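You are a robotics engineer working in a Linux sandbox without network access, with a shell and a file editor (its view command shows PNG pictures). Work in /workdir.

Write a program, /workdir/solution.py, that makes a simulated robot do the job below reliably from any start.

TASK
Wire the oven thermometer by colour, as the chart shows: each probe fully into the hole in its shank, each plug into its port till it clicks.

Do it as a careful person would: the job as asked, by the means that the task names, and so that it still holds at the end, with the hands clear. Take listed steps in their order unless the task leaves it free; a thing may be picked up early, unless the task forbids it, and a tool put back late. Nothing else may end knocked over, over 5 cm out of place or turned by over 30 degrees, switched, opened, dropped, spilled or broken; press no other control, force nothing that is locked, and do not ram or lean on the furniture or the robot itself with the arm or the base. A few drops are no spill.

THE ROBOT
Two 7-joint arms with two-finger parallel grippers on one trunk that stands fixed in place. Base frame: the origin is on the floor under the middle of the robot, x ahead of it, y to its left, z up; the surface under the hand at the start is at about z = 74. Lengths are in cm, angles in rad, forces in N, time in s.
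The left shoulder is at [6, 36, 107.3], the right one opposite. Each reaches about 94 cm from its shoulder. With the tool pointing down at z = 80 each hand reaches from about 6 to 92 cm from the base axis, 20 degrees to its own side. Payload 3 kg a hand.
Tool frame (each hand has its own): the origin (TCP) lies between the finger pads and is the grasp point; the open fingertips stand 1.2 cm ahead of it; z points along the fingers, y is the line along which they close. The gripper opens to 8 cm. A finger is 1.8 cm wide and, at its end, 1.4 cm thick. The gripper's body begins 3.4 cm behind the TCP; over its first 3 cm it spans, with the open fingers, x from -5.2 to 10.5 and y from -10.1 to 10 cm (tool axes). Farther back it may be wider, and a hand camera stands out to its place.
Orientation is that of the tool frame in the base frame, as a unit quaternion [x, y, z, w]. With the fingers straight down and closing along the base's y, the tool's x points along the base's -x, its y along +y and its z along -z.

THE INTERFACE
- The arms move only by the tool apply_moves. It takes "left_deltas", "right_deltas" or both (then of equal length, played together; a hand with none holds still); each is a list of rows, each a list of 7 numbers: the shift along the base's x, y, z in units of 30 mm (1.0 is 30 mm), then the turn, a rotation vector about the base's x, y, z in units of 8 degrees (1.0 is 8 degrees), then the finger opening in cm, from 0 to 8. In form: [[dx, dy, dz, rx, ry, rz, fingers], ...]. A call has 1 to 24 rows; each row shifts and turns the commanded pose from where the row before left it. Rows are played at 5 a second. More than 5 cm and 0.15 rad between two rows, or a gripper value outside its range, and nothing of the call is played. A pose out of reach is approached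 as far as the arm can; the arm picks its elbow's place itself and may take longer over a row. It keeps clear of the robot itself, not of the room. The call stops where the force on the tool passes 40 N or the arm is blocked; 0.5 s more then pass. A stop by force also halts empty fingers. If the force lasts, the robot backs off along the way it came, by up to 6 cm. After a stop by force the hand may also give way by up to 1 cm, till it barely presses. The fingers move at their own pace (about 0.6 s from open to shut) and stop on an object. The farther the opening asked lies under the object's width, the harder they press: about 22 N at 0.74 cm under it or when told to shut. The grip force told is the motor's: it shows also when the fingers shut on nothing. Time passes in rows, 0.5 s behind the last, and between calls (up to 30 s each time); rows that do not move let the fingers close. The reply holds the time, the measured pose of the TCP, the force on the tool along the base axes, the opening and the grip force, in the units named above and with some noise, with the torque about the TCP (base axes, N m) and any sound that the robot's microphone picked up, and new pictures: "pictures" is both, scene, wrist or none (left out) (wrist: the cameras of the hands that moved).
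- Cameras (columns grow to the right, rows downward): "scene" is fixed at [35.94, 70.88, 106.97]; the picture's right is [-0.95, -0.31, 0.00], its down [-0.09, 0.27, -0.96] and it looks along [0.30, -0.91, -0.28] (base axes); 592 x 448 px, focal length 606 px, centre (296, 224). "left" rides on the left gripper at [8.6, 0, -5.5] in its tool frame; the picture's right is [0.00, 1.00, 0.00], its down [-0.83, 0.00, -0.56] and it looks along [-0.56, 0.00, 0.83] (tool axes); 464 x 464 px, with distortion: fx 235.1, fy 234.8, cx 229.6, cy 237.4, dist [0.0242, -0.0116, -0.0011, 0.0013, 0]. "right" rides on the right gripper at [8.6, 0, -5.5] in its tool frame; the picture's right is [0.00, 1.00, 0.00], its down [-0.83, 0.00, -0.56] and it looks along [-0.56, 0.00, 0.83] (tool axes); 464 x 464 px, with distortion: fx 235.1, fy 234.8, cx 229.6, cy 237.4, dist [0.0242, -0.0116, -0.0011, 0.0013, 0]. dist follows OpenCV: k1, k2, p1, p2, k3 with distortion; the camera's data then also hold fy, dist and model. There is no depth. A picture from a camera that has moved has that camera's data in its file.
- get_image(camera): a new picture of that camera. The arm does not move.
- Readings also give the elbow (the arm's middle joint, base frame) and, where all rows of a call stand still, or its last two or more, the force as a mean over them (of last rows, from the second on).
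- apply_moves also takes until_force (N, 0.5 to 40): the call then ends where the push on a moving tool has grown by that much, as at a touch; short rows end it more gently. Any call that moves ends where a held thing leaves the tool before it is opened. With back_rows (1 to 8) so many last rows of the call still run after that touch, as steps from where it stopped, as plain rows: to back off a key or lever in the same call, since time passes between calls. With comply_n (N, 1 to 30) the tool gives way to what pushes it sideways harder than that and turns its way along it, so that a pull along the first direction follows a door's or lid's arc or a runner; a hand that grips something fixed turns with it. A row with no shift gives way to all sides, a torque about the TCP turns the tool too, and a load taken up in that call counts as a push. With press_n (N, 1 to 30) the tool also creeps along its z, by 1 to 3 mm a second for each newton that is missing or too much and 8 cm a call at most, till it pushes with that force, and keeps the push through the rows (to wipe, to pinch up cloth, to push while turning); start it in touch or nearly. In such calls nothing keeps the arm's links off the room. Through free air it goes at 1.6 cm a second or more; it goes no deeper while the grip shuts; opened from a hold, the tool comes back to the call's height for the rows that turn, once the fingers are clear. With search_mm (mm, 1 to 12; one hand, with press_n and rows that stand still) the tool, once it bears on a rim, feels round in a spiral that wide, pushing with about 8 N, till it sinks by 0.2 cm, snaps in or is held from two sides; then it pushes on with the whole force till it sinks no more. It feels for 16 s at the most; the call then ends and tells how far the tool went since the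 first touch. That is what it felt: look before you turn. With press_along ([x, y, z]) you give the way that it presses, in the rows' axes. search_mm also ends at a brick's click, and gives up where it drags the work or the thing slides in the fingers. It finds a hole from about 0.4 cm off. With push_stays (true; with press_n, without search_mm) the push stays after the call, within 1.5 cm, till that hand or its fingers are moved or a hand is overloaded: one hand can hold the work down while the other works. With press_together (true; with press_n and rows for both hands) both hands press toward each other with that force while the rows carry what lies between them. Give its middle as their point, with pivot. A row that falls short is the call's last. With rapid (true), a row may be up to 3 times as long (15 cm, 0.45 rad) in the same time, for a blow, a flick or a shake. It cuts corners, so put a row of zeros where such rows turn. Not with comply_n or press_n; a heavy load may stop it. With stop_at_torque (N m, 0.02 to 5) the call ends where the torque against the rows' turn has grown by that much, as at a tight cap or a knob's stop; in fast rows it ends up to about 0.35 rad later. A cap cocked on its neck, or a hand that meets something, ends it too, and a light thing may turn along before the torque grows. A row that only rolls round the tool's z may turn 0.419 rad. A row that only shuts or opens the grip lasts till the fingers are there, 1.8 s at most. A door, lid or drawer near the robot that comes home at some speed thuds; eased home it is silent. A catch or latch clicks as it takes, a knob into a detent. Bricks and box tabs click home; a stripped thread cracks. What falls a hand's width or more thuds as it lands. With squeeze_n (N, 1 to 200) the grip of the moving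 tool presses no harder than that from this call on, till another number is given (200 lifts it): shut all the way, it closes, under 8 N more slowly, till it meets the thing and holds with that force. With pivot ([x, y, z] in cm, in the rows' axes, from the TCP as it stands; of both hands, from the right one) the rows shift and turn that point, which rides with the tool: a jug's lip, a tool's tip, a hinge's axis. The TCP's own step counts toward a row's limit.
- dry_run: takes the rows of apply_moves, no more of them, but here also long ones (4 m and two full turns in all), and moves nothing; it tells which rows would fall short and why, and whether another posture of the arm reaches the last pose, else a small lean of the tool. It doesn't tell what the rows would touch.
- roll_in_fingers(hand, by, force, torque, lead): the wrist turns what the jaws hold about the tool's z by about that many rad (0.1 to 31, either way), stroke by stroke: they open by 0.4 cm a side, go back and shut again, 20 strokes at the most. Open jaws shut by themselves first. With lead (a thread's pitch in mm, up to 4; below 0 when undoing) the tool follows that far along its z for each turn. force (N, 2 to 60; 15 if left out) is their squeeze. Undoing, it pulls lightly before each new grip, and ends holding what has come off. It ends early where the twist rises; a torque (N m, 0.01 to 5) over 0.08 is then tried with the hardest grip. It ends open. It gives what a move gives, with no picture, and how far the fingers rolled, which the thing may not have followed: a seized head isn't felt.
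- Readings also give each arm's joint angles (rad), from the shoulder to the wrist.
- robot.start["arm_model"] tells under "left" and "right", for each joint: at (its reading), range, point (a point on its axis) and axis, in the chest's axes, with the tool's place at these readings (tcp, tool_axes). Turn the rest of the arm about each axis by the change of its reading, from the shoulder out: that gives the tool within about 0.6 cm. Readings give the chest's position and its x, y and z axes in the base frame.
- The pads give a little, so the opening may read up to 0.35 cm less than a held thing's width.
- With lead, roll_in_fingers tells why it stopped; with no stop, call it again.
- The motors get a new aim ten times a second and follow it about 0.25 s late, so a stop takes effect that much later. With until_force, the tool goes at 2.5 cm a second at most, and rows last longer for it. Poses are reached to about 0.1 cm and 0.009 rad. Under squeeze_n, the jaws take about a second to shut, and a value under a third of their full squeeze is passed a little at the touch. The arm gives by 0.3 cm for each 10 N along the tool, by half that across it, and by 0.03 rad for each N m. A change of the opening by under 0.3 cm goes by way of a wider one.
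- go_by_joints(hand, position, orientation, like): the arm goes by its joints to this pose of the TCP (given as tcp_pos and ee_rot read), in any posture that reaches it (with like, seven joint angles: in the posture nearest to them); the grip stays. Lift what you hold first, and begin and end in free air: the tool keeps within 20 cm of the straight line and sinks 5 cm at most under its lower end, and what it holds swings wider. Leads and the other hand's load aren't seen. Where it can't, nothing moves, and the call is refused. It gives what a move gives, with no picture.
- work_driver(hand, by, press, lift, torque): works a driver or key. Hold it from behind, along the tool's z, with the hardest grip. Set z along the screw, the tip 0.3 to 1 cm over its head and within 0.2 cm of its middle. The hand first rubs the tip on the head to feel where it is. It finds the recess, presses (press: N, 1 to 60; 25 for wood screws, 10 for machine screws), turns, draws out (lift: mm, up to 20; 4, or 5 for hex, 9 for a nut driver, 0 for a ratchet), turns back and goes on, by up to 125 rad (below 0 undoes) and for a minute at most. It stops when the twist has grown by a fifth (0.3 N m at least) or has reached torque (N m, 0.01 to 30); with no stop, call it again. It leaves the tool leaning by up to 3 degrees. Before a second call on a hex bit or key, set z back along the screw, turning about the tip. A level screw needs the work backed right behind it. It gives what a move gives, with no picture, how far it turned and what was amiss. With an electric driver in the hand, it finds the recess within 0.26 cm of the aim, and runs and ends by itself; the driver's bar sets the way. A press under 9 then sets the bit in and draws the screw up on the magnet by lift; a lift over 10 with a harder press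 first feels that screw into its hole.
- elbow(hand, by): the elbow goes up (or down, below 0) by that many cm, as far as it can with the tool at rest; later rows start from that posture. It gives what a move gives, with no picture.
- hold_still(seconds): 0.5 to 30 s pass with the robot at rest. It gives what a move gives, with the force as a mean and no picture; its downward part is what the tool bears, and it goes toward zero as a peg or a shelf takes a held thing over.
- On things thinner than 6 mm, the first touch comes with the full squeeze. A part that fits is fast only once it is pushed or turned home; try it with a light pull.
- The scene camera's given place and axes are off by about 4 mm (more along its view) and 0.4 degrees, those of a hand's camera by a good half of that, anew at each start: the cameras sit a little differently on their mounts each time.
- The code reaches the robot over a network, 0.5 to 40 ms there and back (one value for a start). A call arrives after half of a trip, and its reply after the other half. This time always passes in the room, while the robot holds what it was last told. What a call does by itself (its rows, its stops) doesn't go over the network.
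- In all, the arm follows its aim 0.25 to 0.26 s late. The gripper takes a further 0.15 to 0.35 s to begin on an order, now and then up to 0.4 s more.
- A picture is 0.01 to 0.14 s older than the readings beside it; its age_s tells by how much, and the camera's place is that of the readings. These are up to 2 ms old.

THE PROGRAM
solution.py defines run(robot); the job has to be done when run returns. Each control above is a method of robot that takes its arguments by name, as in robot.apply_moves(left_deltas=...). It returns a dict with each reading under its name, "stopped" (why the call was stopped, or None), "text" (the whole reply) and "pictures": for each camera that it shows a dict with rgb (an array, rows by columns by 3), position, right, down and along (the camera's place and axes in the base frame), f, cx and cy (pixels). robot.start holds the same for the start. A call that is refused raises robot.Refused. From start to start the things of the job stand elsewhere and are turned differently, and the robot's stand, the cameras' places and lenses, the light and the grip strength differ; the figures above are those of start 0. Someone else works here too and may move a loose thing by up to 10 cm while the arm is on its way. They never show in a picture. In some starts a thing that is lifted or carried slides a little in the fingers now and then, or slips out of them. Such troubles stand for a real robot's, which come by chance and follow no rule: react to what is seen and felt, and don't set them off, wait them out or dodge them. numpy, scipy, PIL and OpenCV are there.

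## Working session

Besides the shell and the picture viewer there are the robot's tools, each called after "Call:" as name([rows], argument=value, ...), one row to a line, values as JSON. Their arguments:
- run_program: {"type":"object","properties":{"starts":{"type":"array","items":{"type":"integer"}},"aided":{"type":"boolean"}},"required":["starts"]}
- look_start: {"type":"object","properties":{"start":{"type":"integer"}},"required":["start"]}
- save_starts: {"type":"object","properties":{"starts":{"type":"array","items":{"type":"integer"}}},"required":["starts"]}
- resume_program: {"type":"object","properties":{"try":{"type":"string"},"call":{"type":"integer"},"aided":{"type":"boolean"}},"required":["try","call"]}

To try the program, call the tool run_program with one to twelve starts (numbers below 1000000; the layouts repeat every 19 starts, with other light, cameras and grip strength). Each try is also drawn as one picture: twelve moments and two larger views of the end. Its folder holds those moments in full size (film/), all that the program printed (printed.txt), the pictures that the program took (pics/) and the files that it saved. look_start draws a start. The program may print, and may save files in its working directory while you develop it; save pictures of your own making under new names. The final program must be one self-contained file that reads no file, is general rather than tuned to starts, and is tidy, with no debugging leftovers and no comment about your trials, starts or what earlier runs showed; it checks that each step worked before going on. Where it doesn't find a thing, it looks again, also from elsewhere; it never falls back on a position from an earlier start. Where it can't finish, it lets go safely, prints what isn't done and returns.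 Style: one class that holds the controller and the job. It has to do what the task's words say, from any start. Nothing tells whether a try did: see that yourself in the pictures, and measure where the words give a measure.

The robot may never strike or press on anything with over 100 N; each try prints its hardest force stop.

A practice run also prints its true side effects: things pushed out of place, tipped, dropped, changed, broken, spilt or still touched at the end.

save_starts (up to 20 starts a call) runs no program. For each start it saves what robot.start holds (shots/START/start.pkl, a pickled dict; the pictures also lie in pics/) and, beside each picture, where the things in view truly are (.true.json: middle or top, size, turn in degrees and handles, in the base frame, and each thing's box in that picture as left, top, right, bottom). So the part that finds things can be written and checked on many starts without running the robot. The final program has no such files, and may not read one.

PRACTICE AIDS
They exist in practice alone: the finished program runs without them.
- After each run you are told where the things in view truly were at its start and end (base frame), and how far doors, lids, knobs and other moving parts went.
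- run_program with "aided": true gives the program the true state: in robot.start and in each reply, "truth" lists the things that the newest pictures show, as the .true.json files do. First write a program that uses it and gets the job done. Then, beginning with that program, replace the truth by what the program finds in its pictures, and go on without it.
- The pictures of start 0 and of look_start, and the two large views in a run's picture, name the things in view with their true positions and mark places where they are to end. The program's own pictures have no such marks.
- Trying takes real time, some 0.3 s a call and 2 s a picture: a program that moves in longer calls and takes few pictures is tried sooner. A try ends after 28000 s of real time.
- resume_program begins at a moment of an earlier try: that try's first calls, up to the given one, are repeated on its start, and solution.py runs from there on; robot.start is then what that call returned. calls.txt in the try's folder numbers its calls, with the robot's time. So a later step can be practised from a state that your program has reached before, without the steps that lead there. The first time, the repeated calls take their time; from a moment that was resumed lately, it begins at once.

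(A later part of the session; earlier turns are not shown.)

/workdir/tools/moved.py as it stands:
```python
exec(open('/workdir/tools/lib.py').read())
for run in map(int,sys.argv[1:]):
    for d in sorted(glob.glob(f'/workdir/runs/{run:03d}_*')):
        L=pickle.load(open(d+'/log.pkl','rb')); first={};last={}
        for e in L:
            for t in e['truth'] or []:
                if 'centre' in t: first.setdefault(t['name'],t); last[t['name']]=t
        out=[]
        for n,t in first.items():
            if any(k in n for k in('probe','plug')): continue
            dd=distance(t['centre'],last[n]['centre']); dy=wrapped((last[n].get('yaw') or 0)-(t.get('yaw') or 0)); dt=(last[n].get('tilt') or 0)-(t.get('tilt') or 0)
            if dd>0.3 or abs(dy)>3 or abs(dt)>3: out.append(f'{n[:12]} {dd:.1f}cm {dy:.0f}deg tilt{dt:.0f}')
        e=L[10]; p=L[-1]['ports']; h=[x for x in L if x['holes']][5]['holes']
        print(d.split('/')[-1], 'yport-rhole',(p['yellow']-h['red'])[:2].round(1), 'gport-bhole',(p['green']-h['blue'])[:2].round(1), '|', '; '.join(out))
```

Call:
run_program(starts=[11,14,3,2,10,0,5,6,15,16,17,18], aided=true)

```text
start 11: the program ran to its end; ended at 775 s after 423 calls; force stops 0; side effects: none; picture: runs/011_start11/film.png
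truly, at the start (base frame, cm): red probe lead middle [53.4, 22.8, 74.2]; red plug middle [41.7, 21.5, 74.6], turned 68.0 degrees; red probe middle [41.7, 17.2, 74.6], turned 68.0 degrees; yellow probe lead middle [68.0, 23.8, 74.2]; yellow plug middle [53.3, 25.2, 74.6], turned 92.0 degrees; yellow probe middle [55.1, 21.2, 74.6], turned 92.0 degrees; green probe lead middle [52.3, -12.4, 74.2]; green plug middle [39.4, -5.3, 74.6], turned 86.0 degrees; green probe middle [40.7, -9.4, 74.6], turned 86.0 degrees; blue probe lead middle [56.9, -34.5, 74.2]; blue plug middle [44.0, -27.3, 74.6], turned 68.0 degrees; blue probe middle [44.0, -31.6, 74.6], turned 68.0 degrees; red-tied lamb shank middle [69.1, 9.7, 77.2], turned -3.0 degrees; blue-tied lamb shank middle [67.9, -10.7, 77.2], turned -3.0 degrees; yellow-tied lamb shank middle [68.7, 2.9, 77.2], turned -3.0 degrees; oven thermometer middle [52.0, -1.1, 75.6], turned -94.0 degrees
truly, at the end (base frame, cm): red probe lead middle [62.7, 11.2, 79.9]; red plug middle [54.3, 3.2, 78.3], turned 29.0 degrees; red probe middle [67.6, 13.2, 80.5], turned 45.0 degrees; yellow probe lead middle [61.0, 7.9, 79.6]; yellow plug middle [54.2, 0.2, 78.3], turned 28.0 degrees; yellow probe middle [65.6, 3.0, 80.6], turned 82.0 degrees; green probe lead middle [62.5, -8.7, 81.9]; green plug middle [54.0, -3.0, 78.4], turned 124.0 degrees; green probe middle [65.1, -3.8, 80.6], turned 91.0 degrees; blue probe lead middle [62.5, -9.6, 81.2]; blue plug middle [53.8, -6.1, 78.3], turned 62.0 degrees; blue probe middle [64.8, -10.7, 80.6], turned 135.0 degrees; red tomato half middle [53.5, 45.3, 75.7], turned 90.0 degrees; yellow tomato half middle [60.1, 45.3, 75.7], turned 90.0 degrees; goat cheese round middle [66.8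, 45.3, 75.7], turned -120.0 degrees; yellow tomato half middle [53.5, 52.1, 75.7], turned 90.0 degrees
Not done: the red probe snapped home, but was not seen standing at the end.

start 14: the program ran to its end; ended at 546 s after 306 calls; force stops 0; side effects: none; picture: runs/011_start14/film.png
truly, at the start (base frame, cm): red probe lead middle [55.9, 20.6, 74.2]; red plug middle [44.9, 30.4, 74.6], turned 56.0 degrees; red probe middle [43.9, 26.2, 74.6], turned 56.0 degrees; yellow probe lead middle [63.8, 16.4, 74.3]; yellow plug middle [49.5, 18.2, 74.6], turned 82.0 degrees; yellow probe middle [50.6, 14.0, 74.6], turned 82.0 degrees; green probe lead middle [52.3, -12.2, 74.2]; green plug middle [39.0, -10.0, 74.6], turned 121.0 degrees; green probe middle [42.4, -12.6, 74.6], turned 121.0 degrees; blue probe lead middle [57.8, -30.9, 74.2]; blue plug middle [43.8, -26.3, 74.6], turned 79.0 degrees; blue probe middle [44.6, -30.6, 74.6], turned 79.0 degrees; red-tied lamb shank middle [68.2, 9.2, 77.2], turned 2.0 degrees; red tomato half middle [53.5, 45.3, 75.7], turned 90.0 degrees; yellow tomato half middle [60.1, 45.3, 75.7], turned 90.0 degrees; blue-tied lamb shank middle [68.8, -11.2, 77.2], turned 2.0 degrees
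truly, at the end (base frame, cm): red probe lead middle [58.6, 6.8, 80.8]; red plug middle [53.3, 4.4, 78.3], turned -122.0 degrees; red probe middle [65.0, 9.0, 80.6], turned 45.0 degrees; yellow probe lead middle [62.6, 2.3, 80.5]; yellow plug middle [53.8, 1.4, 78.3], turned -151.0 degrees; yellow probe middle [65.3, 2.2, 80.6], turned 87.0 degrees; green probe lead middle [62.5, -8.1, 81.8]; green plug middle [54.4, -1.7, 78.3], turned 153.0 degrees; green probe middle [65.5, -4.6, 80.6], turned 96.0 degrees; blue probe lead middle [63.4, -9.4, 81.5]; blue plug middle [54.9, -4.7, 78.3], turned 63.0 degrees; blue probe middle [65.7, -11.4, 80.6], turned 135.0 degrees; red tomato half middle [53.5, 45.3, 75.7], turned 90.0 degrees; yellow tomato half middle [60.1, 45.3, 75.7], turned 90.0 degrees; goat cheese round middle [66.8, 45.3, 75.7], turned -120.0 degrees; yellow tomato half middle [53.5, 52.1, 75.7], turned 90.0 degrees
Done: all four probes and plugs are in.

start 3: the program ran to its end; ended at 643 s after 364 calls; force stops 0; side effects: none; picture: runs/011_start3/film.png
truly, at the start (base frame, cm): red probe lead middle [68.5, 28.4, 74.3]; red plug middle [55.9, 36.1, 74.6], turned 66.0 degrees; red probe middle [55.9, 31.6, 74.6], turned 70.0 degrees; yellow probe lead middle [59.4, 24.1, 74.3]; yellow plug middle [44.9, 21.9, 74.6], turned 105.0 degrees; yellow probe middle [47.5, 18.5, 74.6], turned 106.0 degrees; green probe lead middle [64.2, -4.1, 77.5]; green plug middle [52.1, -10.5, 74.6], turned 126.0 degrees; green probe middle [55.7, -12.8, 74.6], turned 126.0 degrees; blue probe lead middle [58.7, -23.0, 74.2]; blue plug middle [44.4, -26.5, 74.6], turned 111.0 degrees; blue probe middle [47.3, -29.7, 74.6], turned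 111.0 degrees; red tomato half middle [58.5, 45.3, 75.7], turned 90.0 degrees; yellow tomato half middle [65.1, 45.3, 75.7], turned 90.0 degrees; goat cheese round middle [71.8, 45.3, 75.7], turned -120.0 degrees; yellow tomato half middle [58.5, 52.1, 75.7], turned 90.0 degrees
truly, at the end (base frame, cm): red probe lead middle [66.6, 5.4, 80.2]; red plug middle [59.5, 5.7, 78.3], turned -123.0 degrees; red probe middle [72.2, 10.1, 80.6], turned 45.0 degrees; yellow probe lead middle [66.0, 5.8, 80.2]; yellow plug middle [59.7, 2.6, 78.3], turned -65.0 degrees; yellow probe middle [71.6, 3.1, 80.6], turned -103.0 degrees; green probe lead middle [69.4, -4.0, 84.6]; green plug middle [60.0, -0.4, 78.3], turned 53.0 degrees; green probe middle [71.2, -3.6, 80.6], turned 87.0 degrees; blue probe lead middle [64.8, -5.0, 81.2]; blue plug middle [60.3, -3.5, 78.3], turned 61.0 degrees; blue probe middle [70.5, -10.3, 80.6], turned 135.0 degrees; red tomato half middle [58.5, 45.3, 75.7], turned 90.0 degrees; yellow tomato half middle [65.1, 45.3, 75.7], turned 90.0 degrees; yellow tomato half middle [58.5, 52.1, 75.7], turned 90.0 degrees; red tomato half middle [65.1, 52.1, 75.7], turned 90.0 degrees
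Done: all four probes and plugs are in.

start 2: the program ran to its end; ended at 586 s after 328 calls; force stops 0; side effects: none; picture: runs/011_start2/film.png
truly, at the start (base frame, cm): red probe lead middle [56.5, 25.4, 74.5]; red plug middle [43.8, 31.5, 74.6], turned 64.0 degrees; red probe middle [43.5, 27.2, 74.6], turned 64.0 degrees; yellow probe lead middle [68.1, 36.1, 74.2]; yellow plug middle [54.2, 31.3, 74.6], turned 116.0 degrees; yellow probe middle [57.4, 28.4, 74.6], turned 116.0 degrees; green probe lead middle [56.6, -14.3, 74.2]; green plug middle [41.9, -15.2, 74.6], turned 101.0 degrees; green probe middle [44.2, -18.8, 74.6], turned 101.0 degrees; blue probe lead middle [68.4, -24.2, 74.2]; blue plug middle [54.9, -18.1, 74.6], turned 73.0 degrees; blue probe middle [55.3, -22.4, 74.6], turned 73.0 degrees; blue-tied lamb shank middle [69.5, -4.9, 77.2], turned 1.0 degrees; red-tied lamb shank middle [69.1, 15.5, 77.2], turned 1.0 degrees; green-tied lamb shank middle [69.4, 1.9, 77.2], turned 1.0 degrees; red tomato half middle [53.5, 50.3, 75.7], turned 90.0 degrees
truly, at the end (base frame, cm): red probe lead middle [65.9, 17.7, 80.5]; red plug middle [55.9, 13.2, 78.3], turned 27.0 degrees; red probe middle [66.0, 15.4, 80.6], turned 45.0 degrees; yellow probe lead middle [63.9, 10.4, 84.5]; yellow plug middle [56.1, 10.1, 78.4], turned -152.0 degrees; yellow probe middle [66.0, 8.6, 80.9], turned 86.0 degrees; green probe lead middle [63.9, 2.9, 79.7]; green plug middle [56.2, 6.9, 78.3], turned 62.0 degrees; green probe middle [66.2, 1.8, 80.6], turned 96.0 degrees; blue probe lead middle [62.4, -1.4, 79.5]; blue plug middle [56.3, 3.9, 78.3], turned -26.0 degrees; blue probe middle [66.2, -5.0, 80.6], turned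 135.0 degrees; yellow tomato half middle [60.1, 50.3, 75.7], turned 90.0 degrees; goat cheese round middle [66.8, 50.3, 75.7], turned -120.0 degrees; slate board middle [63.5, 53.7, 74.3], turned -90.0 degrees; goat cheese round middle [73.5, 50.3, 75.7], turned 140.0 degrees
Done: all four probes and plugs are in.

start 10: the program ran to its end; ended at 480 s after 272 calls; force stops 0; side effects: none; picture: runs/011_start10/film.png
truly, at the start (base frame, cm): red probe lead middle [60.3, 32.9, 74.2]; red plug middle [47.5, 40.2, 74.6], turned 67.0 degrees; red probe middle [47.5, 35.9, 74.6], turned 67.0 degrees; yellow probe lead middle [59.3, 24.2, 74.3]; yellow plug middle [46.0, 24.2, 74.6], turned 89.0 degrees; yellow probe middle [47.6, 20.1, 74.6], turned 89.0 degrees; green probe lead middle [62.7, -5.2, 74.2]; green plug middle [48.0, -5.8, 74.6], turned 116.0 degrees; green probe middle [51.2, -8.7, 74.6], turned 116.0 degrees; blue probe lead middle [63.0, -13.3, 74.2]; blue plug middle [48.3, -14.2, 74.6], turned 101.0 degrees; blue probe middle [50.6, -17.8, 74.6], turned 101.0 degrees; blue-tied lamb shank middle [73.4, 0.4, 77.2], turned -5.0 degrees; oven thermometer middle [58.2, 11.0, 75.6], turned -90.0 degrees; green-tied lamb shank middle [74.1, 7.2, 77.2], turned -5.0 degrees; serving tray middle [70.5, -42.5, 75.2], turned -90.0 degrees
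truly, at the end (base frame, cm): red probe lead middle [68.4, 21.6, 79.5]; red plug middle [59.9, 15.8, 78.3], turned -60.0 degrees; red probe middle [72.2, 21.0, 80.6], turned 45.0 degrees; yellow probe lead middle [70.5, 14.2, 79.8]; yellow plug middle [59.9, 12.7, 78.3], turned -63.0 degrees; yellow probe middle [71.6, 14.2, 80.6], turned 82.0 degrees; green probe lead middle [68.1, 2.8, 82.1]; green plug middle [59.9, 9.6, 78.3], turned 85.0 degrees; green probe middle [71.0, 7.4, 80.6], turned 88.0 degrees; blue probe lead middle [68.9, -0.1, 80.2]; blue plug middle [59.9, 6.4, 78.3], turned -27.0 degrees; blue probe middle [70.3, 0.6, 80.6], turned 135.0 degrees; red tomato half middle [58.5, 55.3, 75.7], turned 90.0 degrees; yellow tomato half middle [65.1, 55.3, 75.7], turned 90.0 degrees; yellow tomato half middle [58.5, 62.1, 75.7], turned 90.0 degrees; goat cheese round middle [71.8, 55.3, 75.7], turned -120.0 degrees
Done: all four probes and plugs are in.

start 0: the program ran to its end; ended at 625 s after 353 calls; force stops 0; side effects: none; picture: runs/011_start0/film.png
truly, at the start (base frame, cm): red probe lead middle [61.5, 17.1, 74.2]; red plug middle [48.8, 21.0, 74.6], turned 59.0 degrees; red probe middle [48.1, 16.7, 74.6], turned 59.0 degrees; yellow probe lead middle [62.1, 10.3, 74.2]; yellow plug middle [48.6, 10.1, 74.6], turned 79.0 degrees; yellow probe middle [49.4, 5.9, 74.6], turned 79.0 degrees; green probe lead middle [68.5, -29.6, 74.2]; green plug middle [56.8, -20.8, 74.6], turned 60.0 degrees; green probe middle [56.2, -25.0, 74.6], turned 60.0 degrees; blue probe lead middle [59.6, -25.8, 74.5]; blue plug middle [45.6, -29.5, 74.6], turned 111.0 degrees; blue probe middle [48.5, -32.7, 74.6], turned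 110.0 degrees; red-tied lamb shank middle [75.0, 5.1, 77.2], turned -4.0 degrees; blue-tied lamb shank middle [73.5, -15.2, 77.2], turned -4.0 degrees; oven thermometer middle [58.2, -5.6, 75.6], turned -94.0 degrees; red tomato half middle [58.5, 40.3, 75.7], turned 90.0 degrees
truly, at the end (base frame, cm): red probe lead middle [67.0, 4.6, 79.1]; red plug middle [60.0, -1.1, 78.3], turned -152.0 degrees; red probe middle [71.9, 5.3, 80.6], turned 47.0 degrees; yellow probe lead middle [68.4, 0.2, 84.0]; yellow plug middle [59.9, -4.2, 78.3], turned -148.0 degrees; yellow probe middle [71.3, -1.5, 80.6], turned 81.0 degrees; green probe lead middle [67.9, -4.5, 81.0]; green plug middle [59.7, -7.3, 78.3], turned 130.0 degrees; green probe middle [70.8, -8.8, 80.6], turned 103.0 degrees; blue probe lead middle [65.8, -14.2, 79.1]; blue plug middle [59.6, -10.3, 78.3], turned 53.0 degrees; blue probe middle [70.3, -15.1, 80.6], turned 136.0 degrees; green tea towel middle [43.8, -59.1, 76.0], its own corners [[44.5, -44.9, 74.1], [36.2, -58.7, 74.1], [53.4, -67.7, 74.1], [47.0, -51.0, 74.3]], 23% lying open; goat cheese round middle [71.8, 40.3, 75.7], turned -120.0 degrees; slate board middle [68.5, 43.7, 74.3], turned -90.0 degrees; serving tray middle [70.5, -57.5, 75.2], turned -90.0 degrees
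Done: all four probes and plugs are in.

start 5: the program ran to its end; ended at 635 s after 352 calls; force stops 0; side effects: none; picture: runs/011_start5/film.png
truly, at the start (base frame, cm): red probe lead middle [69.0, 34.6, 74.2]; red plug middle [54.3, 32.4, 74.6], turned 122.0 degrees; red probe middle [57.8, 29.8, 74.6], turned 122.0 degrees; yellow probe lead middle [61.5, 19.4, 74.2]; yellow plug middle [48.7, 24.5, 74.6], turned 59.0 degrees; yellow probe middle [48.1, 20.2, 74.6], turned 59.0 degrees; green probe lead middle [64.7, -19.2, 74.3]; green plug middle [50.2, -16.1, 74.6], turned 89.0 degrees; green probe middle [51.8, -20.2, 74.6], turned 89.0 degrees; blue probe lead middle [63.7, -20.9, 74.3]; blue plug middle [50.6, -27.0, 74.6], turned 109.0 degrees; blue probe middle [53.6, -29.6, 74.6], turned 123.0 degrees; red-tied lamb shank middle [69.4, 12.1, 77.2], turned 1.0 degrees; blue-tied lamb shank middle [69.7, -8.3, 77.2], turned 1.0 degrees; oven thermometer middle [54.4, -0.4, 75.6], turned -86.0 degrees; yellow-tied lamb shank middle [69.5, 5.3, 77.2], turned 1.0 degrees
truly, at the end (base frame, cm): red probe lead middle [66.4, 11.0, 81.3]; red plug middle [55.8, 4.3, 78.3], turned -89.0 degrees; red probe middle [66.3, 12.0, 80.6], turned 46.0 degrees; yellow probe lead middle [63.9, 4.3, 80.7]; yellow plug middle [56.0, 1.2, 78.3], turned -155.0 degrees; yellow probe middle [66.4, 5.1, 80.6], turned 84.0 degrees; green probe lead middle [61.2, -7.9, 79.7]; green plug middle [56.2, -1.9, 78.3], turned 121.0 degrees; green probe middle [66.5, -1.7, 80.6], turned 96.0 degrees; blue probe lead middle [61.4, -11.2, 79.9]; blue plug middle [56.4, -5.0, 78.3], turned 69.0 degrees; blue probe middle [66.6, -8.4, 80.6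], turned 133.0 degrees; yellow tomato half middle [60.1, 45.3, 75.7], turned 90.0 degrees; goat cheese round middle [66.8, 45.3, 75.7], turned -120.0 degrees; slate board middle [63.5, 48.7, 74.3], turned -90.0 degrees; green tea towel middle [38.8, -54.1, 76.0], its own corners [[39.5, -39.9, 74.1], [31.2, -53.7, 74.1], [48.4, -62.7, 74.1], [42.0, -46.0, 74.3]], 23% lying open
Done: all four probes and plugs are in.

start 6: the program ran to its end; ended at 491 s after 276 calls; force stops 0; side effects: none; picture: runs/011_start6/film.png
truly, at the start (base frame, cm): red probe lead middle [67.9, 28.3, 74.2]; red plug middle [53.2, 26.0, 74.6], turned 120.0 degrees; red probe middle [56.6, 23.2, 74.6], turned 120.0 degrees; yellow probe lead middle [64.3, 9.2, 74.2]; yellow plug middle [51.6, 9.8, 74.6], turned 68.0 degrees; yellow probe middle [51.6, 5.5, 74.6], turned 68.0 degrees; green probe lead middle [65.2, -27.9, 74.4]; green plug middle [51.9, -22.7, 74.6], turned 71.0 degrees; green probe middle [52.1, -27.0, 74.6], turned 71.0 degrees; blue probe lead middle [75.2, -29.3, 74.2]; blue plug middle [61.1, -27.4, 74.6], turned 122.0 degrees; blue probe middle [64.6, -30.0, 74.6], turned 122.0 degrees; oven thermometer middle [63.1, -4.3, 75.6], turned -91.0 degrees; blue-tied lamb shank middle [79.4, -15.5, 77.2], turned -2.0 degrees; green-tied lamb shank middle [79.6, -8.7, 77.2], turned -2.0 degrees; red tomato half middle [63.5, 40.3, 75.7], turned 90.0 degrees
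truly, at the end (base frame, cm): red probe lead middle [70.8, 2.6, 82.3]; red plug middle [65.0, 0.3, 78.3], turned -125.0 degrees; red probe middle [76.9, 4.8, 80.6], turned 46.0 degrees; yellow probe lead middle [72.2, 3.9, 79.9]; yellow plug middle [64.9, -2.8, 78.3], turned 27.0 degrees; yellow probe middle [76.5, -1.9, 80.6], turned 84.0 degrees; green probe lead middle [74.0, -11.9, 80.5]; green plug middle [64.9, -5.9, 78.3], turned 56.0 degrees; green probe middle [76.4, -8.7, 80.6], turned -88.0 degrees; blue probe lead middle [73.2, -17.0, 80.0]; blue plug middle [64.8, -9.0, 78.3], turned 150.0 degrees; blue probe middle [76.2, -15.5, 80.6], turned 135.0 degrees; red tomato half middle [63.5, 40.3, 75.7], turned 90.0 degrees; green tea towel middle [48.8, -59.1, 76.0], its own corners [[49.5, -44.9, 74.1], [41.2, -58.7, 74.1], [58.4, -67.7, 74.1], [52.0, -51.0, 74.3]], 23% lying open; yellow tomato half middle [70.1, 40.3, 75.7], turned 90.0 degrees; goat cheese round middle [76.8, 40.3, 75.7], turned -120.0 degrees
Done: all four probes and plugs are in.

start 15: the program ran to its end; ended at 570 s after 312 calls; force stops 0; side effects: none; picture: runs/011_start15/film.png
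truly, at the start (base frame, cm): red probe lead middle [58.1, 36.6, 74.2]; red plug middle [45.9, 44.7, 74.6], turned 64.0 degrees; red probe middle [45.5, 40.4, 74.6], turned 64.0 degrees; yellow probe lead middle [52.4, 15.7, 75.4]; yellow plug middle [40.8, 23.8, 74.6], turned 63.0 degrees; yellow probe middle [40.4, 19.5, 74.6], turned 63.0 degrees; green probe lead middle [53.7, -15.3, 74.3]; green plug middle [41.9, -6.4, 74.6], turned 62.0 degrees; green probe middle [41.4, -10.7, 74.6], turned 62.0 degrees; blue probe lead middle [54.8, -12.6, 74.3]; blue plug middle [41.3, -18.7, 74.6], turned 122.0 degrees; blue probe middle [44.9, -21.2, 74.6], turned 118.0 degrees; blue-tied lamb shank middle [70.0, 1.6, 77.2], turned 0.0 degrees; red tomato half middle [53.5, 55.3, 75.7], turned 90.0 degrees; red-tied lamb shank middle [70.0, 22.0, 77.2], turned 0.0 degrees; yellow tomato half middle [60.1, 55.3, 75.7], turned 90.0 degrees
truly, at the end (base frame, cm): red probe lead middle [64.6, 23.3, 79.9]; red plug middle [56.4, 15.3, 78.3], turned -66.0 degrees; red probe middle [66.8, 21.9, 80.6], turned 45.0 degrees; yellow probe lead middle [64.4, 14.2, 83.4]; yellow plug middle [56.0, 12.2, 78.3], turned -63.0 degrees; yellow probe middle [66.9, 15.1, 80.6], turned 87.0 degrees; green probe lead middle [62.3, 11.0, 81.9]; green plug middle [55.6, 9.1, 78.3], turned 63.0 degrees; green probe middle [67.0, 8.2, 80.6], turned 115.0 degrees; blue probe lead middle [62.7, 0.1, 79.8]; blue plug middle [55.3, 6.0, 78.3], turned -26.0 degrees; blue probe middle [66.9, 1.5, 80.6], turned 136.0 degrees; red tomato half middle [53.5, 55.3, 75.7], turned 90.0 degrees; yellow tomato half middle [60.1, 55.3, 75.7], turned 90.0 degrees; yellow tomato half middle [53.5,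 62.1, 75.7], turned 90.0 degrees; goat cheese round middle [66.8, 55.3, 75.7], turned -120.0 degrees
Done: all four probes and plugs are in.

start 16: the program ran to its end; ended at 516 s after 286 calls; force stops 0; side effects: none; picture: runs/011_start16/film.png
truly, at the start (base frame, cm): red probe lead middle [80.2, 36.5, 74.2]; red plug middle [66.5, 30.9, 74.6], turned 120.0 degrees; red probe middle [69.9, 28.3, 74.6], turned 118.0 degrees; yellow probe lead middle [63.0, 23.0, 74.2]; yellow plug middle [48.6, 20.1, 74.6], turned 109.0 degrees; yellow probe middle [51.4, 16.8, 74.6], turned 109.0 degrees; green probe lead middle [69.0, -23.5, 74.3]; green plug middle [58.6, -13.0, 74.6], turned 52.0 degrees; green probe middle [57.4, -17.1, 74.6], turned 52.0 degrees; blue probe lead middle [73.5, -25.4, 74.3]; blue plug middle [59.2, -28.7, 74.6], turned 111.0 degrees; blue probe middle [62.0, -31.9, 74.6], turned 110.0 degrees; blue-tied lamb shank middle [74.4, -10.4, 77.2], turned -3.0 degrees; green-tied lamb shank middle [74.7, -3.6, 77.2], turned -3.0 degrees; red tomato half middle [58.5, 45.3, 75.7], turned 90.0 degrees; oven thermometer middle [58.5, 0.8, 75.6], turned -88.0 degrees
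truly, at the end (base frame, cm): red probe lead middle [70.3, 9.5, 81.0]; red plug middle [60.2, 5.5, 78.3], turned -62.0 degrees; red probe middle [72.2, 10.0, 80.6], turned 45.0 degrees; yellow probe lead middle [68.9, 3.7, 80.9]; yellow plug middle [60.2, 2.4, 78.3], turned -92.0 degrees; yellow probe middle [71.9, 3.4, 80.6], turned 82.0 degrees; green probe lead middle [66.0, -5.7, 79.6]; green plug middle [60.3, -0.7, 78.3], turned -109.0 degrees; green probe middle [71.5, -3.5, 80.6], turned 91.0 degrees; blue probe lead middle [66.9, -9.3, 79.8]; blue plug middle [60.4, -3.8, 78.3], turned -27.0 degrees; blue probe middle [71.2, -10.3, 80.6], turned 135.0 degrees; yellow tomato half middle [65.1, 45.3, 75.7], turned 90.0 degrees; green tea towel middle [43.8, -54.1, 76.0], its own corners [[44.5, -39.9, 74.1], [36.2, -53.8, 74.1], [53.3, -62.8, 74.1], [47.0, -46.0, 74.3]], 23% lying open; goat cheese round middle [71.8, 45.3, 75.7], turned -120.0 degrees; slate board middle [68.5, 48.7, 74.3], turned -90.0 degrees
Done: all four probes and plugs are in.

start 17: the program ran to its end; ended at 572 s after 316 calls; force stops 0; side effects: none; picture: runs/011_start17/film.png
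truly, at the start (base frame, cm): red probe lead middle [84.1, 33.5, 74.2]; red plug middle [69.7, 34.7, 74.6], turned 86.0 degrees; red probe middle [71.0, 30.5, 74.6], turned 86.0 degrees; yellow probe lead middle [61.3, 23.9, 74.2]; yellow plug middle [48.7, 28.6, 74.6], turned 57.0 degrees; yellow probe middle [47.9, 24.4, 74.6], turned 56.0 degrees; green probe lead middle [68.3, -11.0, 74.2]; green plug middle [53.9, -8.0, 74.6], turned 86.0 degrees; green probe middle [55.2, -12.1, 74.6], turned 86.0 degrees; blue probe lead middle [60.4, -21.3, 74.2]; blue plug middle [45.8, -18.8, 74.6], turned 87.0 degrees; blue probe middle [47.3, -22.9, 74.6], turned 87.0 degrees; blue-tied lamb shank middle [74.0, -3.4, 77.2], turned -1.0 degrees; red tomato half middle [58.5, 50.3, 75.7], turned 90.0 degrees; yellow tomato half middle [65.1, 50.3, 75.7], turned 90.0 degrees; oven thermometer middle [57.3, 7.3, 75.6], turned -92.0 degrees
truly, at the end (base frame, cm): red probe lead middle [68.3, 15.8, 80.5]; red plug middle [59.2, 12.0, 78.3], turned -151.0 degrees; red probe middle [71.1, 17.0, 80.6], turned 46.0 degrees; yellow probe lead middle [67.6, 14.7, 81.5]; yellow plug middle [59.1, 8.9, 78.3], turned 23.0 degrees; yellow probe middle [70.9, 10.2, 80.6], turned 85.0 degrees; green probe lead middle [68.4, 7.4, 81.6]; green plug middle [59.1, 5.8, 78.3], turned 90.0 degrees; green probe middle [70.8, 3.4, 80.6], turned 95.0 degrees; blue probe lead middle [64.5, 0.1, 80.9]; blue plug middle [59.0, 2.7, 78.3], turned -27.0 degrees; blue probe middle [70.8, -3.4, 80.6], turned 135.0 degrees; slate board middle [68.5, 53.7, 74.3], turned -90.0 degrees; green tea towel middle [43.8, -49.1, 76.0], its own corners [[44.5, -34.9, 74.1], [36.2, -48.7, 74.1], [53.4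, -57.7, 74.1], [47.0, -41.0, 74.3]], 23% lying open; goat cheese round middle [78.5, 50.3, 75.7], turned 140.0 degrees; blue-tied lamb shank middle [73.9, -3.4, 77.2], turned -2.0 degrees
Done: all four probes and plugs are in.

start 18: the program ran to its end; ended at 606 s after 347 calls; force stops 0; side effects: none; picture: runs/011_start18/film.png
truly, at the start (base frame, cm): red probe lead middle [81.2, 33.4, 74.2]; red plug middle [66.6, 31.6, 74.6], turned 105.0 degrees; red probe middle [69.1, 28.1, 74.6], turned 105.0 degrees; yellow probe lead middle [60.0, 16.8, 74.2]; yellow plug middle [45.7, 15.9, 74.6], turned 93.0 degrees; yellow probe middle [47.5, 12.0, 74.6], turned 93.0 degrees; green probe lead middle [59.1, -26.9, 74.3]; green plug middle [49.2, -15.9, 74.6], turned 52.0 degrees; green probe middle [48.0, -20.1, 74.6], turned 55.0 degrees; blue probe lead middle [63.5, -31.8, 74.3]; blue plug middle [49.7, -26.8, 74.6], turned 70.0 degrees; blue probe middle [50.4, -31.0, 74.6], turned 78.0 degrees; red-tied lamb shank middle [73.0, 9.7, 77.2], turned -1.0 degrees; red tomato half middle [58.5, 45.3, 75.7], turned 90.0 degrees; yellow tomato half middle [65.1, 45.3, 75.7], turned 90.0 degrees; goat cheese round middle [71.8, 45.3, 75.7], turned -120.0 degrees
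truly, at the end (base frame, cm): red probe lead middle [69.3, 8.6, 80.8]; red plug middle [59.0, 1.3, 78.3], turned -65.0 degrees; red probe middle [69.8, 9.6, 80.6], turned 45.0 degrees; yellow probe lead middle [67.3, 2.5, 80.7]; yellow plug middle [58.2, -1.7, 78.3], turned -62.0 degrees; yellow probe middle [69.9, 2.9, 80.6], turned 84.0 degrees; green probe lead middle [67.9, -9.7, 81.4]; green plug middle [57.4, -4.7, 78.3], turned 89.0 degrees; green probe middle [69.7, -4.0, 80.6], turned 103.0 degrees; blue probe lead middle [65.8, -9.7, 81.0]; blue plug middle [56.5, -7.7, 78.3], turned 152.0 degrees; blue probe middle [69.7, -10.7, 80.6], turned 134.0 degrees; red tomato half middle [58.5, 45.3, 75.7], turned 90.0 degrees; green tea towel middle [43.8, -54.1, 76.0], its own corners [[44.5, -39.9, 74.1], [36.2, -53.8, 74.1], [53.3, -62.8, 74.1], [47.0, -46.0, 74.3]], 23% lying open; yellow tomato half middle [65.1, 45.3, 75.7], turned 90.0 degrees; yellow tomato half middle [58.5, 52.1, 75.7], turned 90.0 degrees
Done: all four probes and plugs are in.
```

```bash
cd /workdir; python3 tools/moved.py 11 | sed 's/yport.*|//' ; python3 tools/brief.py 11 | grep -v "^table" | sed -E 's/ W26\/115\/[0-9]+//g; s/ e[0-3]\b//g; s/ L2//g' | cut -c1-420 | head -64
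```

```text
011_start0  green-tied l 0.1cm 13deg tilt0
011_start10  
011_start11  oven thermom 0.4cm 1deg tilt0; red-tied lam 1.7cm -2deg tilt35
011_start14  
011_start15  oven thermom 0.4cm -2deg tilt0
011_start16  
011_start17  goat cheese  6.7cm 100deg tilt0
011_start18  oven thermom 0.5cm 0deg tilt0
011_start2  yellow-tied  0.3cm 4deg tilt0
011_start3  
011_start5  
011_start6  
== 011_start0
31:rr 0.96 took1.14 C17/-45/5 fit0.69/0.71/1.79 p+1.2b2.94 sock0.82/0.02 aim0.09 met1.42 push(0.11,3.58,2N) 101s] 
58:yr 0.83 reloc1.16 70:yr 0.94 took1.19 C17/-9/18 W29/102/6 fit0.70/0.54/0.13 p-0.0b2.78 sock0.90/0.02 aim0.11 met1.32 push(0.07,3.47,1N) 169s] 
100:br 0.92 took1.14 C17/45/5 fit0.59/0.34/1.63 p+1.4b2.94 sock0.87/0.04 aim0.04 met1.37 push(0.04,3.57,2N) 222s] 
127:gr 0.96 reloc1.12 139:gr 1.00 took1.19 C17/1/18 W29/102/6 fit0.70/0.50/1.89 p+1.4b3.06 sock0.88/0.02 aim0.04 met1.46 push(0.09,3.58,1N) 290s] 
169:yl 0.98 took1.16 C11/-62/5 fit0.51/0.51/2.11 p+0.5b1.96 sock1.00/0.08 aim0.02 met0.48 push(0.09,1.40,0N) 339s] 
194:rl 0.98 took1.17 C11/-62/5 fit0.48/0.66/3.72 p+1.7b1.77 sock1.00/0.12 aim0.07 met0.37 push(0.01,1.39,1N) 380s] 
depth <[227 400s] mistaken green plug [ 56.06 -20.92  74.65] 0.79> depth <[239 421s] mistaken green plug [ 83.95 -10.53  74.65] 0.44> depth <[253 449s] mistaken green plug [68.39 -9.89 74.65] 0.44> depth 275:gl 0.81 CROWD NOTFLAT reloc1.18 287:gl 0.97 CROWD reloc1.28 299:gl 0.96 took1.19 C11/62/5 fit0.58/0.42/-0.28 p-0.1b1.88 sock1.00/0.14 aim0.10 met0.55 push(0.07,1.43,0N) 573s] 
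326:bl 0.94 took1.21 C11/62/5 fit0.61/0.31/1.22 p+0.5b1.92 sock1.00/0.10 aim0.04 met0.36 push(0.06,1.41,1N) 615s] 
<[351 619s] review ()> <[352 621s] short right ([ 52.   -38.66 101.03] 0 0) ([ 52.41 -18.77  95.5 ] 10.13 19.08) (0.18 0.27 0.28 2.00 2.85 -0.58 -2.66)> <[353 625s] end cpu 30.44>
== 011_start10
31:rr 0.99 took1.15 C17/-45/5 fit0.64/0.69/0.99 p+0.7b2.86 sock0.87/0.02 aim0.03 met1.35 push(0.05,3.64,1N) 100s] 
57:yr 0.85 reloc1.15 69:yr 0.91 took1.17 C17/-10/18 W29/102/6 fit0.72/0.62/0.68 p+0.5b2.96 sock0.88/0.01 aim0.03 met1.38 push(0.05,3.63,1N) 170s] 
100:br 0.90 took1.17 C17/45/5 fit0.65/0.35/1.41 p+1.0b2.87 sock0.82/0.06 aim0.04 met1.31 push(0.04,3.59,1N) 228s] 
127:gr 1.00 took1.12 C17/-0/18 W29/102/6 fit0.77/0.66/1.17 p+0.8b3.13 sock0.82/0.03 aim0.04 met1.28 push(0.08,3.67,2N) 277s] 
157:yl 0.91 took1.16 C11/-62/5 fit0.57/0.57/-1.82 p-0.1b2.02 sock1.00/0.01 aim0.04 met0.48 push(0.06,1.07,-0N) push(0.11,1.43,0N) 329s] 
186:rl 0.99 took1.14 C11/-62/5 fit0.55/0.63/1.89 p+0.4b1.90 sock1.00/0.09 aim0.15 met0.43 push(0.11,1.42,1N) 371s] 
216:gl 0.99 took1.19 C11/62/5 fit0.59/0.53/-0.19 p-0.1b1.94 sock1.00/0.03 aim0.13 met0.50 <[235 419s] short right ([59.57  8.87 78.22] 61.99 45.12) ([59.54  8.88 79.09] 62.11 45.48) (0.12 0.97 0.53 1.95 -0.27 -0.34 -0.50)> push(0.04,1.43,13N) e13 e7 e5 427s] 
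247:bl 0.93 took1.18 C11/62/5 fit0.55/0.35/4.04 p+2.0b1.77 sock1.00/0.01 aim0.08 met0.16 sear(0.01,1.44,1N) 472s] 
<[271 476s] review ()> <[272 480s] end cpu 13.18>
== 011_start11
31:rr 0.94 took1.16 C17/-45/5 fit0.75/0.63/3.05 p+3.0b3.02 sock0.83/0.11 aim0.04 met1.33 push(0.06,3.60,0N) 99s] 
58:yr 0.91 reloc1.14 70:yr 0.92 CROWD reloc1.15 82:yr 0.96 took1.13 C17/-9/18 <[92 167s] MOVED red-tied lamb shank [ 0.6  1.5 -0.3]> W29/102/6 fit0.69/0.60/2.04 p+2.0b3.07 sock0.91/0.03 aim0.05 met1.35 push(0.02,3.67,1N) 191s] 
depth 116:br 0.68 reloc1.16 128:br 0.86 took1.16 C17/45/5 fit0.68/0.32/2.18 p+1.8b2.90 sock0.86/0.04 aim0.05 met1.27 push(0.11,3.62,2N) 270s] 
155:gr 0.93 reloc1.14 167:gr 0.98 took1.17 C17/2/18 W29/102/6 fit0.71/0.63/3.31 p+2.9b3.02 sock0.84/0.03 aim0.06 met1.42 push(0.05,3.60,2N) 339s] 
198:yl 0.81 CROWD reloc1.17 211:yl 0.95 CROWD reloc1.13 223:yl 0.94 took1.17 C11/-62/5 fit0.56/0.54/3.66 p+2.1b1.84 sock1.00/0.02 aim0.13 met0.47 push(0.04,1.39,1N) 441s] 
250:rl 0.79 reloc1.17 263:rl 0.93 reloc1.14 275:rl 0.93 reloc1.14 287:rl 0.92 reloc1.12 299:rl 0.93 reloc1.14 311:rl 0.92 took1.16 C11/-62/5 fit0.58/0.57/4.95 p+2.9b1.77 sock1.00/0.03 aim0.06 met0.09 sear(0.02,0.87,1N) push(0.03,1.32,-0N) 595s] 
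342:gl 0.93 reloc1.16 354:gl 0.98 took1.26 C11/62/5 fit0.63/0.57/-0.98 p-0.2b1.90 sock1.00/0.04 aim0.05 met0.18 sear(0.35,1.34,1N) 679s] 
380:bl 0.84 took1.15 C11/62/5 fit0.59/0.40/6.10 p+4.7b1.87 sock1.00/0.40 aim0.05 met0.18 sear(0.09,1.36,2N) 722s] 
<[404 727s] review ((red probe))> <[405 728s] short right ([ 52.   -34.33 101.01] 0 0) ([ 48.74 -14.83  95.68] 9.77 19.06) (0.43 0.22 0.14 2.06 2.85 -0.57 -2.53)> <[408 737s] review ((red probe))> <[411 745s] review ((red probe))> <[414 752s] review ((red probe))> <[417 759s] review ((red probe))> <[420 768s] review ((red probe))> sock0.39/1.04 <[423 775s] end cpu 23.52>
== 011_start14
31:rr 0.99 took1.15 C17/-45/5 fit0.75/0.70/0.81 p+0.6b2.90 sock0.76/0.02 aim0.06 met0.06 C17/-45/0 fit0.75/0.66/4.12 p+4.5b2.88 sock0.67/0.04 sock0.74/0.02 aim0.01 met1.41 push(0.06,3.68,2N) 116s] 
70:yr 0.95 CROWD reloc1.15 82:yr 1.00 took1.16 C17/-3/18 W29/102/6 fit0.71/0.59/3.47 p+3.4b2.92 sock0.82/0.01 aim0.05 met1.35 push(0.08,3.61,1N) 187s] 
depth 117:br 0.70 reloc1.16 129:br 0.81 took1.15 C17/45/5 fit0.71/0.33/3.81 p+3.5b2.90 sock0.73/0.08 aim0.01 met1.40 push(0.01,3.55,2N) 270s] 
155:gr 0.94 reloc1.16 167:gr 0.98 took1.17 C17/7/18 W29/102/6 fit0.75/0.58/-0.03 p+0.2b3.01 sock0.85/0.04 aim0.03 met1.34 push(0.07,3.60,1N) 340s] 
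198:yl 0.98 took1.19 C11/-62/5 fit0.59/0.54/3.02 p+1.1b1.78 sock1.00/0.04 aim0.04 met0.22 sear(0.03,1.32,1N) 393s] 
224:rl 0.98 took1.27 C11/-62/5 fit0.65/0.66/1.36 p-0.1b1.88 sock1.00/0.01 aim0.07 met0.57 push(0.07,1.45,-0N) 435s] 
254:gl 0.97 took1.16 C11/62/5 fit0.60/0.55/3.47 p+1.6b1.87 sock1.00/0.02 aim0.10 met0.10 sear(0.06,1.37,1N) 492s] 
280:bl 0.88 took1.18 C11/62/5 fit0.71/0.42/2.83 p+1.1b1.91 sock1.00/0.02 aim0.06 met0.51 push(0.06,1.38,1N) 534s] 
<[304 538s] review ()> <[306 546s] end cpu 15.42>
== 011_start15
31:rr 0.99 took1.11 C17/-45/5 fit0.67/0.68/1.29 p+0.8b3.06 sock0.88/0.05 aim0.08 met1.29 push(0.09,3.66,1N) 101s] 
58:yr 0.90 reloc1.13 70:yr 0.99 took1.16 C17/-5/18 W29/102/6 fit0.68/0.58/0.85 p+0.9b2.81 sock0.84/0.05 aim0.03 met1.34 push(0.07,3.63,1N) 172s] 
depth 105:br 0.69 reloc1.11 117:br 0.80 took1.11 C17/45/5 fit0.66/0.35/0.96 p+0.8b2.97 sock0.84/0.03 aim0.08 met1.39 push(0.08,3.59,-1N) 254s] 
144:gr 0.96 took1.13 C17/5/18 W29/102/6 fit0.65/0.55/10.91 p+11.0b2.68 301s] FAILED  False False
170:gr 0.99 took1.18 C17/5/18 W29/102/6 fit0.68/0.59/-0.28 p+0.1b3.05 sock0.88/0.03 aim0.09 met1.15 push(0.08,2.05,0N) <[191 352s] short right ([65.89  8.12 82.1 ] 5.18 44.87) ([65.96  8.22 82.97] 5.19 45.33) (1.28 0.99 -0.75 1.78 -0.31 -0.04 1.22)> push(0.07,3.62,17N) e18 e10 e9 360s] 
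206:yl 1.00 took1.15 C11/-62/5 fit0.58/0.54/5.08 p+3.1b1.84 sock1.00/0.04 aim0.05 met0.46 push(0.14,1.37,0N) 410s] 
232:rl 0.98 took1.15 C11/-62/5 fit0.47/0.69/4.06 p+1.9b1.78 sock1.00/0.04 aim0.05 met0.13 sear(0.44,1.37,2N) 460s] 
262:gl 0.95 took1.13 C11/62/5 fit0.68/0.50/0.84 p-0.2b1.87 sock1.00/0.05 aim0.02 met0.27 sear(0.02,1.38,-0N) 512s] 
286:bl 0.84 took1.14 C11/62/5 fit0.53/0.35/1.43 p+0.5b1.86 sock1.00/0.04 aim0.06 met0.23 sear(0.04,1.36,-0N) 556s] 
<[310 562s] review ()> <[312 570s] end cpu 16.77>
== 011_start16
31:rr 0.94 reloc1.08 43:rr 0.98 took1.11 C17/-45/5 fit0.66/0.68/0.84 p+0.4b2.91 sock0.83/0.08 aim0.07 met1.41 push(0.04,3.58,1N) 123s] 
70:yr 0.97 took1.13 C17/-8/18 W29/102/6 fit0.64/0.60/1.74 p+1.7b2.97 sock0.86/0.01 aim0.01 met1.26 push(0.06,3.66,0N) 171s] 
99:br 0.76 took1.14 C17/45/5 fit0.66/0.38/1.17 p+1.0b2.95 sock0.87/0.04 aim0.17 met1.37 push(0.10,3.60,1N) 232s] 
127:gr 0.94 reloc1.13 139:gr 0.99 took1.13 C17/2/18 W29/102/6 fit0.78/0.64/1.04 p+0.5b3.03 sock0.88/0.03 aim0.13 met1.32 push(0.06,3.63,1N) 301s] 
169:yl 0.91 took1.24 C11/-62/5 fit0.53/0.55/-0.91 p+0.0b1.91 sock1.00/0.04 aim0.02 met0.20 sear(0.06,1.42,0N) 349s] 
193:rl 0.98 took1.13 C11/-62/5 fit0.54/0.55/1.30 p+0.3b1.94 sock1.00/0.06 aim0.14 met0.50 push(0.03,1.43,0N) 390s] 
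223:gl 0.93 reloc1.22 235:gl 0.98 took1.19 C11/62/5 fit0.47/0.59/2.96 p+0.8b1.77 sock1.00/0.04 aim0.18 met0.17 sear(0.08,1.34,-0N) 465s] 
262:bl 0.75 took1.13 C11/62/5 fit0.60/0.33/3.13 p+1.5b1.88 sock1.00/0.04 aim0.03 met0.44 push(0.08,1.33,0N) 506s] 
<[284 510s] review ()> <[285 511s] short right ([ 52.   -32.12 101.  ] 0 0) ([52.84 -9.1  94.82] 11.89 22.30) (0.61 0.37 0.00 1.85 2.87 -0.57 -2.53)> <[286 516s] end cpu 15.04>
== 011_start17
31:rr 0.86 reloc1.13 43:rr 0.97 took1.18 C17/-45/5 fit0.72/0.67/0.65 p+0.1b2.92 sock0.83/0.01 aim0.00 met1.43 push(0.03,3.64,1N) 124s] 
68:yr 0.99 took1.16 C17/-6/18 W29/102/6 fit0.80/0.62/0.48 p-0.1b2.99 sock0.90/0.02 aim0.03 met1.34 push(0.09,3.61,1N) 172s] 
```

```bash
cd /workdir && python3 tools/brief.py 11 | grep -v "^table" | sed -E 's/ W26\/115\/[0-9]+//g; s/ W29\/102\/6//g; s/ e[0-3]\b//g; s/ L2//g; s/ C1[17]\/[-0-9]+\/(5|18)//g; s/ fit[0-9.\/-]+//g; s/took[0-9.]+ //g' | cut -c1-420 | tail -n +65
```

```text
depth 103:br 0.70 reloc1.09 115:br 0.88 p+0.5b2.98 sock0.86/0.06 aim0.02 met1.30 push(0.02,3.61,2N) 261s] 
141:gr 0.99 p-0.7b2.95 sock0.89/0.04 aim0.04 met1.28 push(0.10,3.57,2N) 309s] 
171:yl 0.99 p+1.6b1.81 sock1.00/0.01 aim0.02 met0.04 sear(0.08,1.28,-0N) 359s] 
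197:rl 0.88 reloc1.14 209:rl 0.97 p+0.4b2.02 sock1.00/0.06 aim0.05 met0.39 push(0.04,1.43,1N) 422s] 
239:gl 0.95 reloc1.15 251:gl 0.97 p+0.7b1.87 sock1.00/0.04 aim0.01 met0.47 push(0.03,1.38,0N) 493s] 
depth 279:bl 0.67 reloc1.11 291:bl 0.82 p+0.5b1.82 sock1.00/0.05 aim0.01 met0.38 push(0.03,1.34,-0N) 562s] 
<[314 567s] review ()> <[315 568s] short right ([ 52.   -25.66 101.01] 0 0) ([52.14  3.31 93.21] 14.71 27.67) (0.98 0.57 -0.18 1.62 2.85 -0.57 -2.35)> <[316 572s] end cpu 18.61>
== 011_start18
31:rr 0.91 reloc1.16 43:rr 0.98 p+4.5b2.94 sock0.80/0.06 aim0.14 met0.08 C17/-45/0 p+4.4b2.94 sock0.82/0.02 aim0.13 met1.37 push(0.21,3.65,0N) 138s] 
83:yr 0.87 reloc1.15 95:yr 0.93 p+6.3b2.90 sock0.87/0.04 aim0.11 met1.26 push(0.06,3.63,1N) 206s] 
depth 129:br 0.69 reloc1.15 141:br 0.84 p+1.2b3.00 sock0.79/0.02 aim0.04 met1.26 push(0.10,3.59,2N) 285s] 
168:gr 0.96 CROWD reloc1.14 180:gr 0.96 CROWD reloc1.14 192:gr 0.97 p-6.8b3.18 sock0.86/0.01 aim0.03 met1.20 push(0.04,3.65,1N) 378s] 
223:yl 0.95 p+0.5b1.95 sock1.00/0.06 aim0.11 met0.03 sear(0.09,0.83,0N) push(0.09,0.94,1N) push(0.11,1.35,0N) 434s] 
251:rl 0.98 p+0.0b1.75 sock1.00/0.08 aim0.09 met0.10 sear(0.11,1.36,-1N) 477s] 
280:gl 0.92 reloc1.17 292:gl 0.95 p+0.5b1.81 sock1.00/0.05 aim0.04 met0.50 push(0.06,1.39,-1N) 545s] 
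318:bl 0.84 p+2.3b1.69 sock1.00/0.16 aim0.08 met0.36 sear(0.40,1.27,-2N) 594s] 
<[345 599s] review ()> <[347 606s] end cpu 18.47>
== 011_start2
31:rr 0.98 p+0.4b3.05 sock0.86/0.04 aim0.01 met1.37 push(0.05,3.68,1N) 99s] 
56:yr 0.98 p+0.2b3.09 sock0.64/0.02 sock0.69/0.03 aim0.04 met0.21 C17/-4/0 p+0.3b3.11 sock0.68/0.03 sock0.72/0.04 aim0.03 met1.33 push(0.11,3.52,3N) push(0.16,3.50,7N) e6 171s] 
depth 107:br 0.70 reloc1.14 119:br 0.87 reloc1.12 131:br 0.83 p+5.6b2.71 sock0.89/0.04 aim0.03 met1.29 push(0.08,3.49,1N) 280s] 
156:gr 0.95 reloc1.16 168:gr 0.99 p+1.5b3.12 sock0.91/0.05 aim0.16 met0.07 C17/6/0 p+1.7b3.09 sock0.91/0.04 aim0.06 met1.37 push(0.05,3.59,1N) 367s] 
212:yl 0.99 p+0.3b1.72 sock1.00/0.01 aim0.07 met0.18 sear(0.15,1.32,-1N) 423s] 
238:rl 0.94 p+0.3b1.89 sock1.00/0.03 aim0.02 met0.14 sear(0.08,1.01,1N) push(0.10,1.11,-2N) <[259 465s] short left ([55.54 13.99 78.19] -62.10 45.83) ([55.54 13.96 79.06] -62.22 45.99) (-0.71 0.98 0.88 2.46 -0.19 -0.35 -1.1> push(0.06,1.43,19N) e20 e9 e6 473s] 
275:gl 0.99 p+1.8b1.84 sock1.00/0.09 aim0.05 met0.04 sear(0.04,1.30,2N) 527s] 
301:bl 0.77 p+1.1b1.75 sock1.00/0.01 aim0.04 met0.14 sear(0.13,1.36,0N) 574s] 
<[326 579s] review ()> <[328 586s] end cpu 16.53>
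== 011_start3
31:rr 0.91 p+0.4b2.99 sock0.32/1.01 sock0.36/0.61 sock0.32/1.01 C17/-45/0 p+0.7b2.97 sock0.85/0.05 aim0.10 met0.01 C17/-45/0 p+0.8b2.97 sock0.85/0.04 aim0.08 met1.33 push(0.07,3.61,0N) 144s] 
depth 88:yr 0.69 CROWD reloc0.23 100:yr 0.80 CROWD reloc1.16 112:yr 0.90 p+0.7b2.75 sock0.91/0.08 aim0.08 met1.34 push(0.01,3.51,2N) 244s] 
142:br 0.88 p+0.3b2.82 sock0.85/0.02 aim0.23 met1.35 push(0.06,3.59,0N) 300s] 
169:gr 0.96 reloc1.11 181:gr 0.99 p-0.9b3.09 sock0.87/0.04 aim0.03 met0.01 C17/0/0 p-1.0b3.10 sock0.86/0.03 aim0.00 met1.24 push(0.14,3.58,1N) 385s] 
221:yl 0.87 reloc1.13 233:yl 0.97 p+0.6b1.79 sock1.00/0.01 aim0.01 met0.44 push(0.01,1.42,0N) 454s] 
258:rl 0.85 reloc1.14 270:rl 0.94 p+0.2b1.64 sock1.00/0.03 aim0.04 met0.23 sear(0.05,1.39,1N) 518s] 
299:gl 0.94 reloc1.13 311:gl 0.98 p+0.3b1.79 sock1.00/0.04 aim0.06 met0.36 push(0.06,1.39,-0N) 588s] 
337:bl 0.90 p+1.4b1.82 sock0.82/0.07 aim0.02 met0.60 push(0.05,1.41,2N) 631s] 
<[362 635s] review ()> <[364 643s] end cpu 20.64>
== 011_start5
31:rr 0.82 reloc1.12 43:rr 0.95 p+0.4b2.99 sock0.87/0.04 aim0.10 met1.33 push(0.06,3.61,2N) 120s] 
70:yr 0.94 reloc1.16 82:yr 0.99 p+0.0b3.04 sock0.92/0.02 aim0.19 met1.29 push(0.04,3.57,2N) 189s] 
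depth 117:br 0.54 reloc1.12 129:br 0.75 p+1.3b2.88 sock0.92/0.05 aim0.02 met1.33 push(0.06,3.58,1N) 272s] 
155:gr 0.81 CROWD reloc0.27 L4 167:gr 0.94 p-0.1b3.03 sock0.91/0.03 aim0.10 met1.29 push(0.03,3.62,1N) 343s] 
198:yl 0.95 p-0.6b1.92 sock1.00/0.13 aim0.06 met0.05 sear(0.02,1.33,-0N) 396s] 
224:rl 0.89 p+0.9b1.85 sock1.00/0.12 aim0.04 met0.13 sear(0.09,1.39,0N) 439s] 
254:gl 0.83 reloc1.22 266:gl 0.91 p+0.1b1.88 sock1.00/0.02 aim0.02 met0.13 sear(0.01,1.38,2N) 514s] 
depth 296:bl 0.56 reloc1.16 L7 depth 313:bl 0.51 reloc1.14 L7 326:bl 0.76 p+0.8b1.87 sock1.00/0.05 aim0.10 met0.37 push(0.07,1.39,-0N) 623s] 
<[350 627s] review ()> <[352 635s] end cpu 23.92>
== 011_start6
31:rr 0.92 p+1.2b2.95 sock0.59/0.03 sock0.81/0.09 aim0.07 met1.51 <[51 98s] short left ([76.15  5.53 82.  ] -44.68 46.29) ([76.13  5.48 82.81] -44.67 46.86) (-0.12 1.01 0.57 1.73 -0.18 -0.19 -0.55)> push(0.14,3.68,14N) e13 e8 e8 106s] 
63:yr 0.88 reloc1.13 75:yr 0.99 p+0.1b2.98 sock0.83/0.06 aim0.09 met1.37 push(0.08,3.65,1N) 174s] 
105:br 0.88 p+1.2b2.88 sock0.75/0.06 aim0.01 met1.25 push(0.06,3.59,1N) 229s] 
132:gr 0.95 CROWD reloc0.26 L4 144:gr 0.91 p+0.1b2.73 sock0.70/0.07 aim0.02 met1.28 push(0.02,3.62,2N) 298s] 
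172:yl 0.99 p+2.1b1.99 sock1.00/0.03 aim0.04 met0.06 sear(0.05,1.38,0N) 348s] 
198:rl 0.98 p-0.3b1.95 sock1.00/0.09 aim0.02 met0.17 sear(0.08,1.42,1N) 389s] 
225:gl 0.99 p+0.3b1.86 sock1.00/0.02 aim0.03 met0.44 push(0.01,1.40,1N) 437s] 
250:bl 0.80 p+0.6b1.78 sock1.00/0.07 aim0.04 met0.56 push(0.05,1.40,0N) 479s] 
<[274 483s] review ()> <[276 491s] end cpu 13.49>
```

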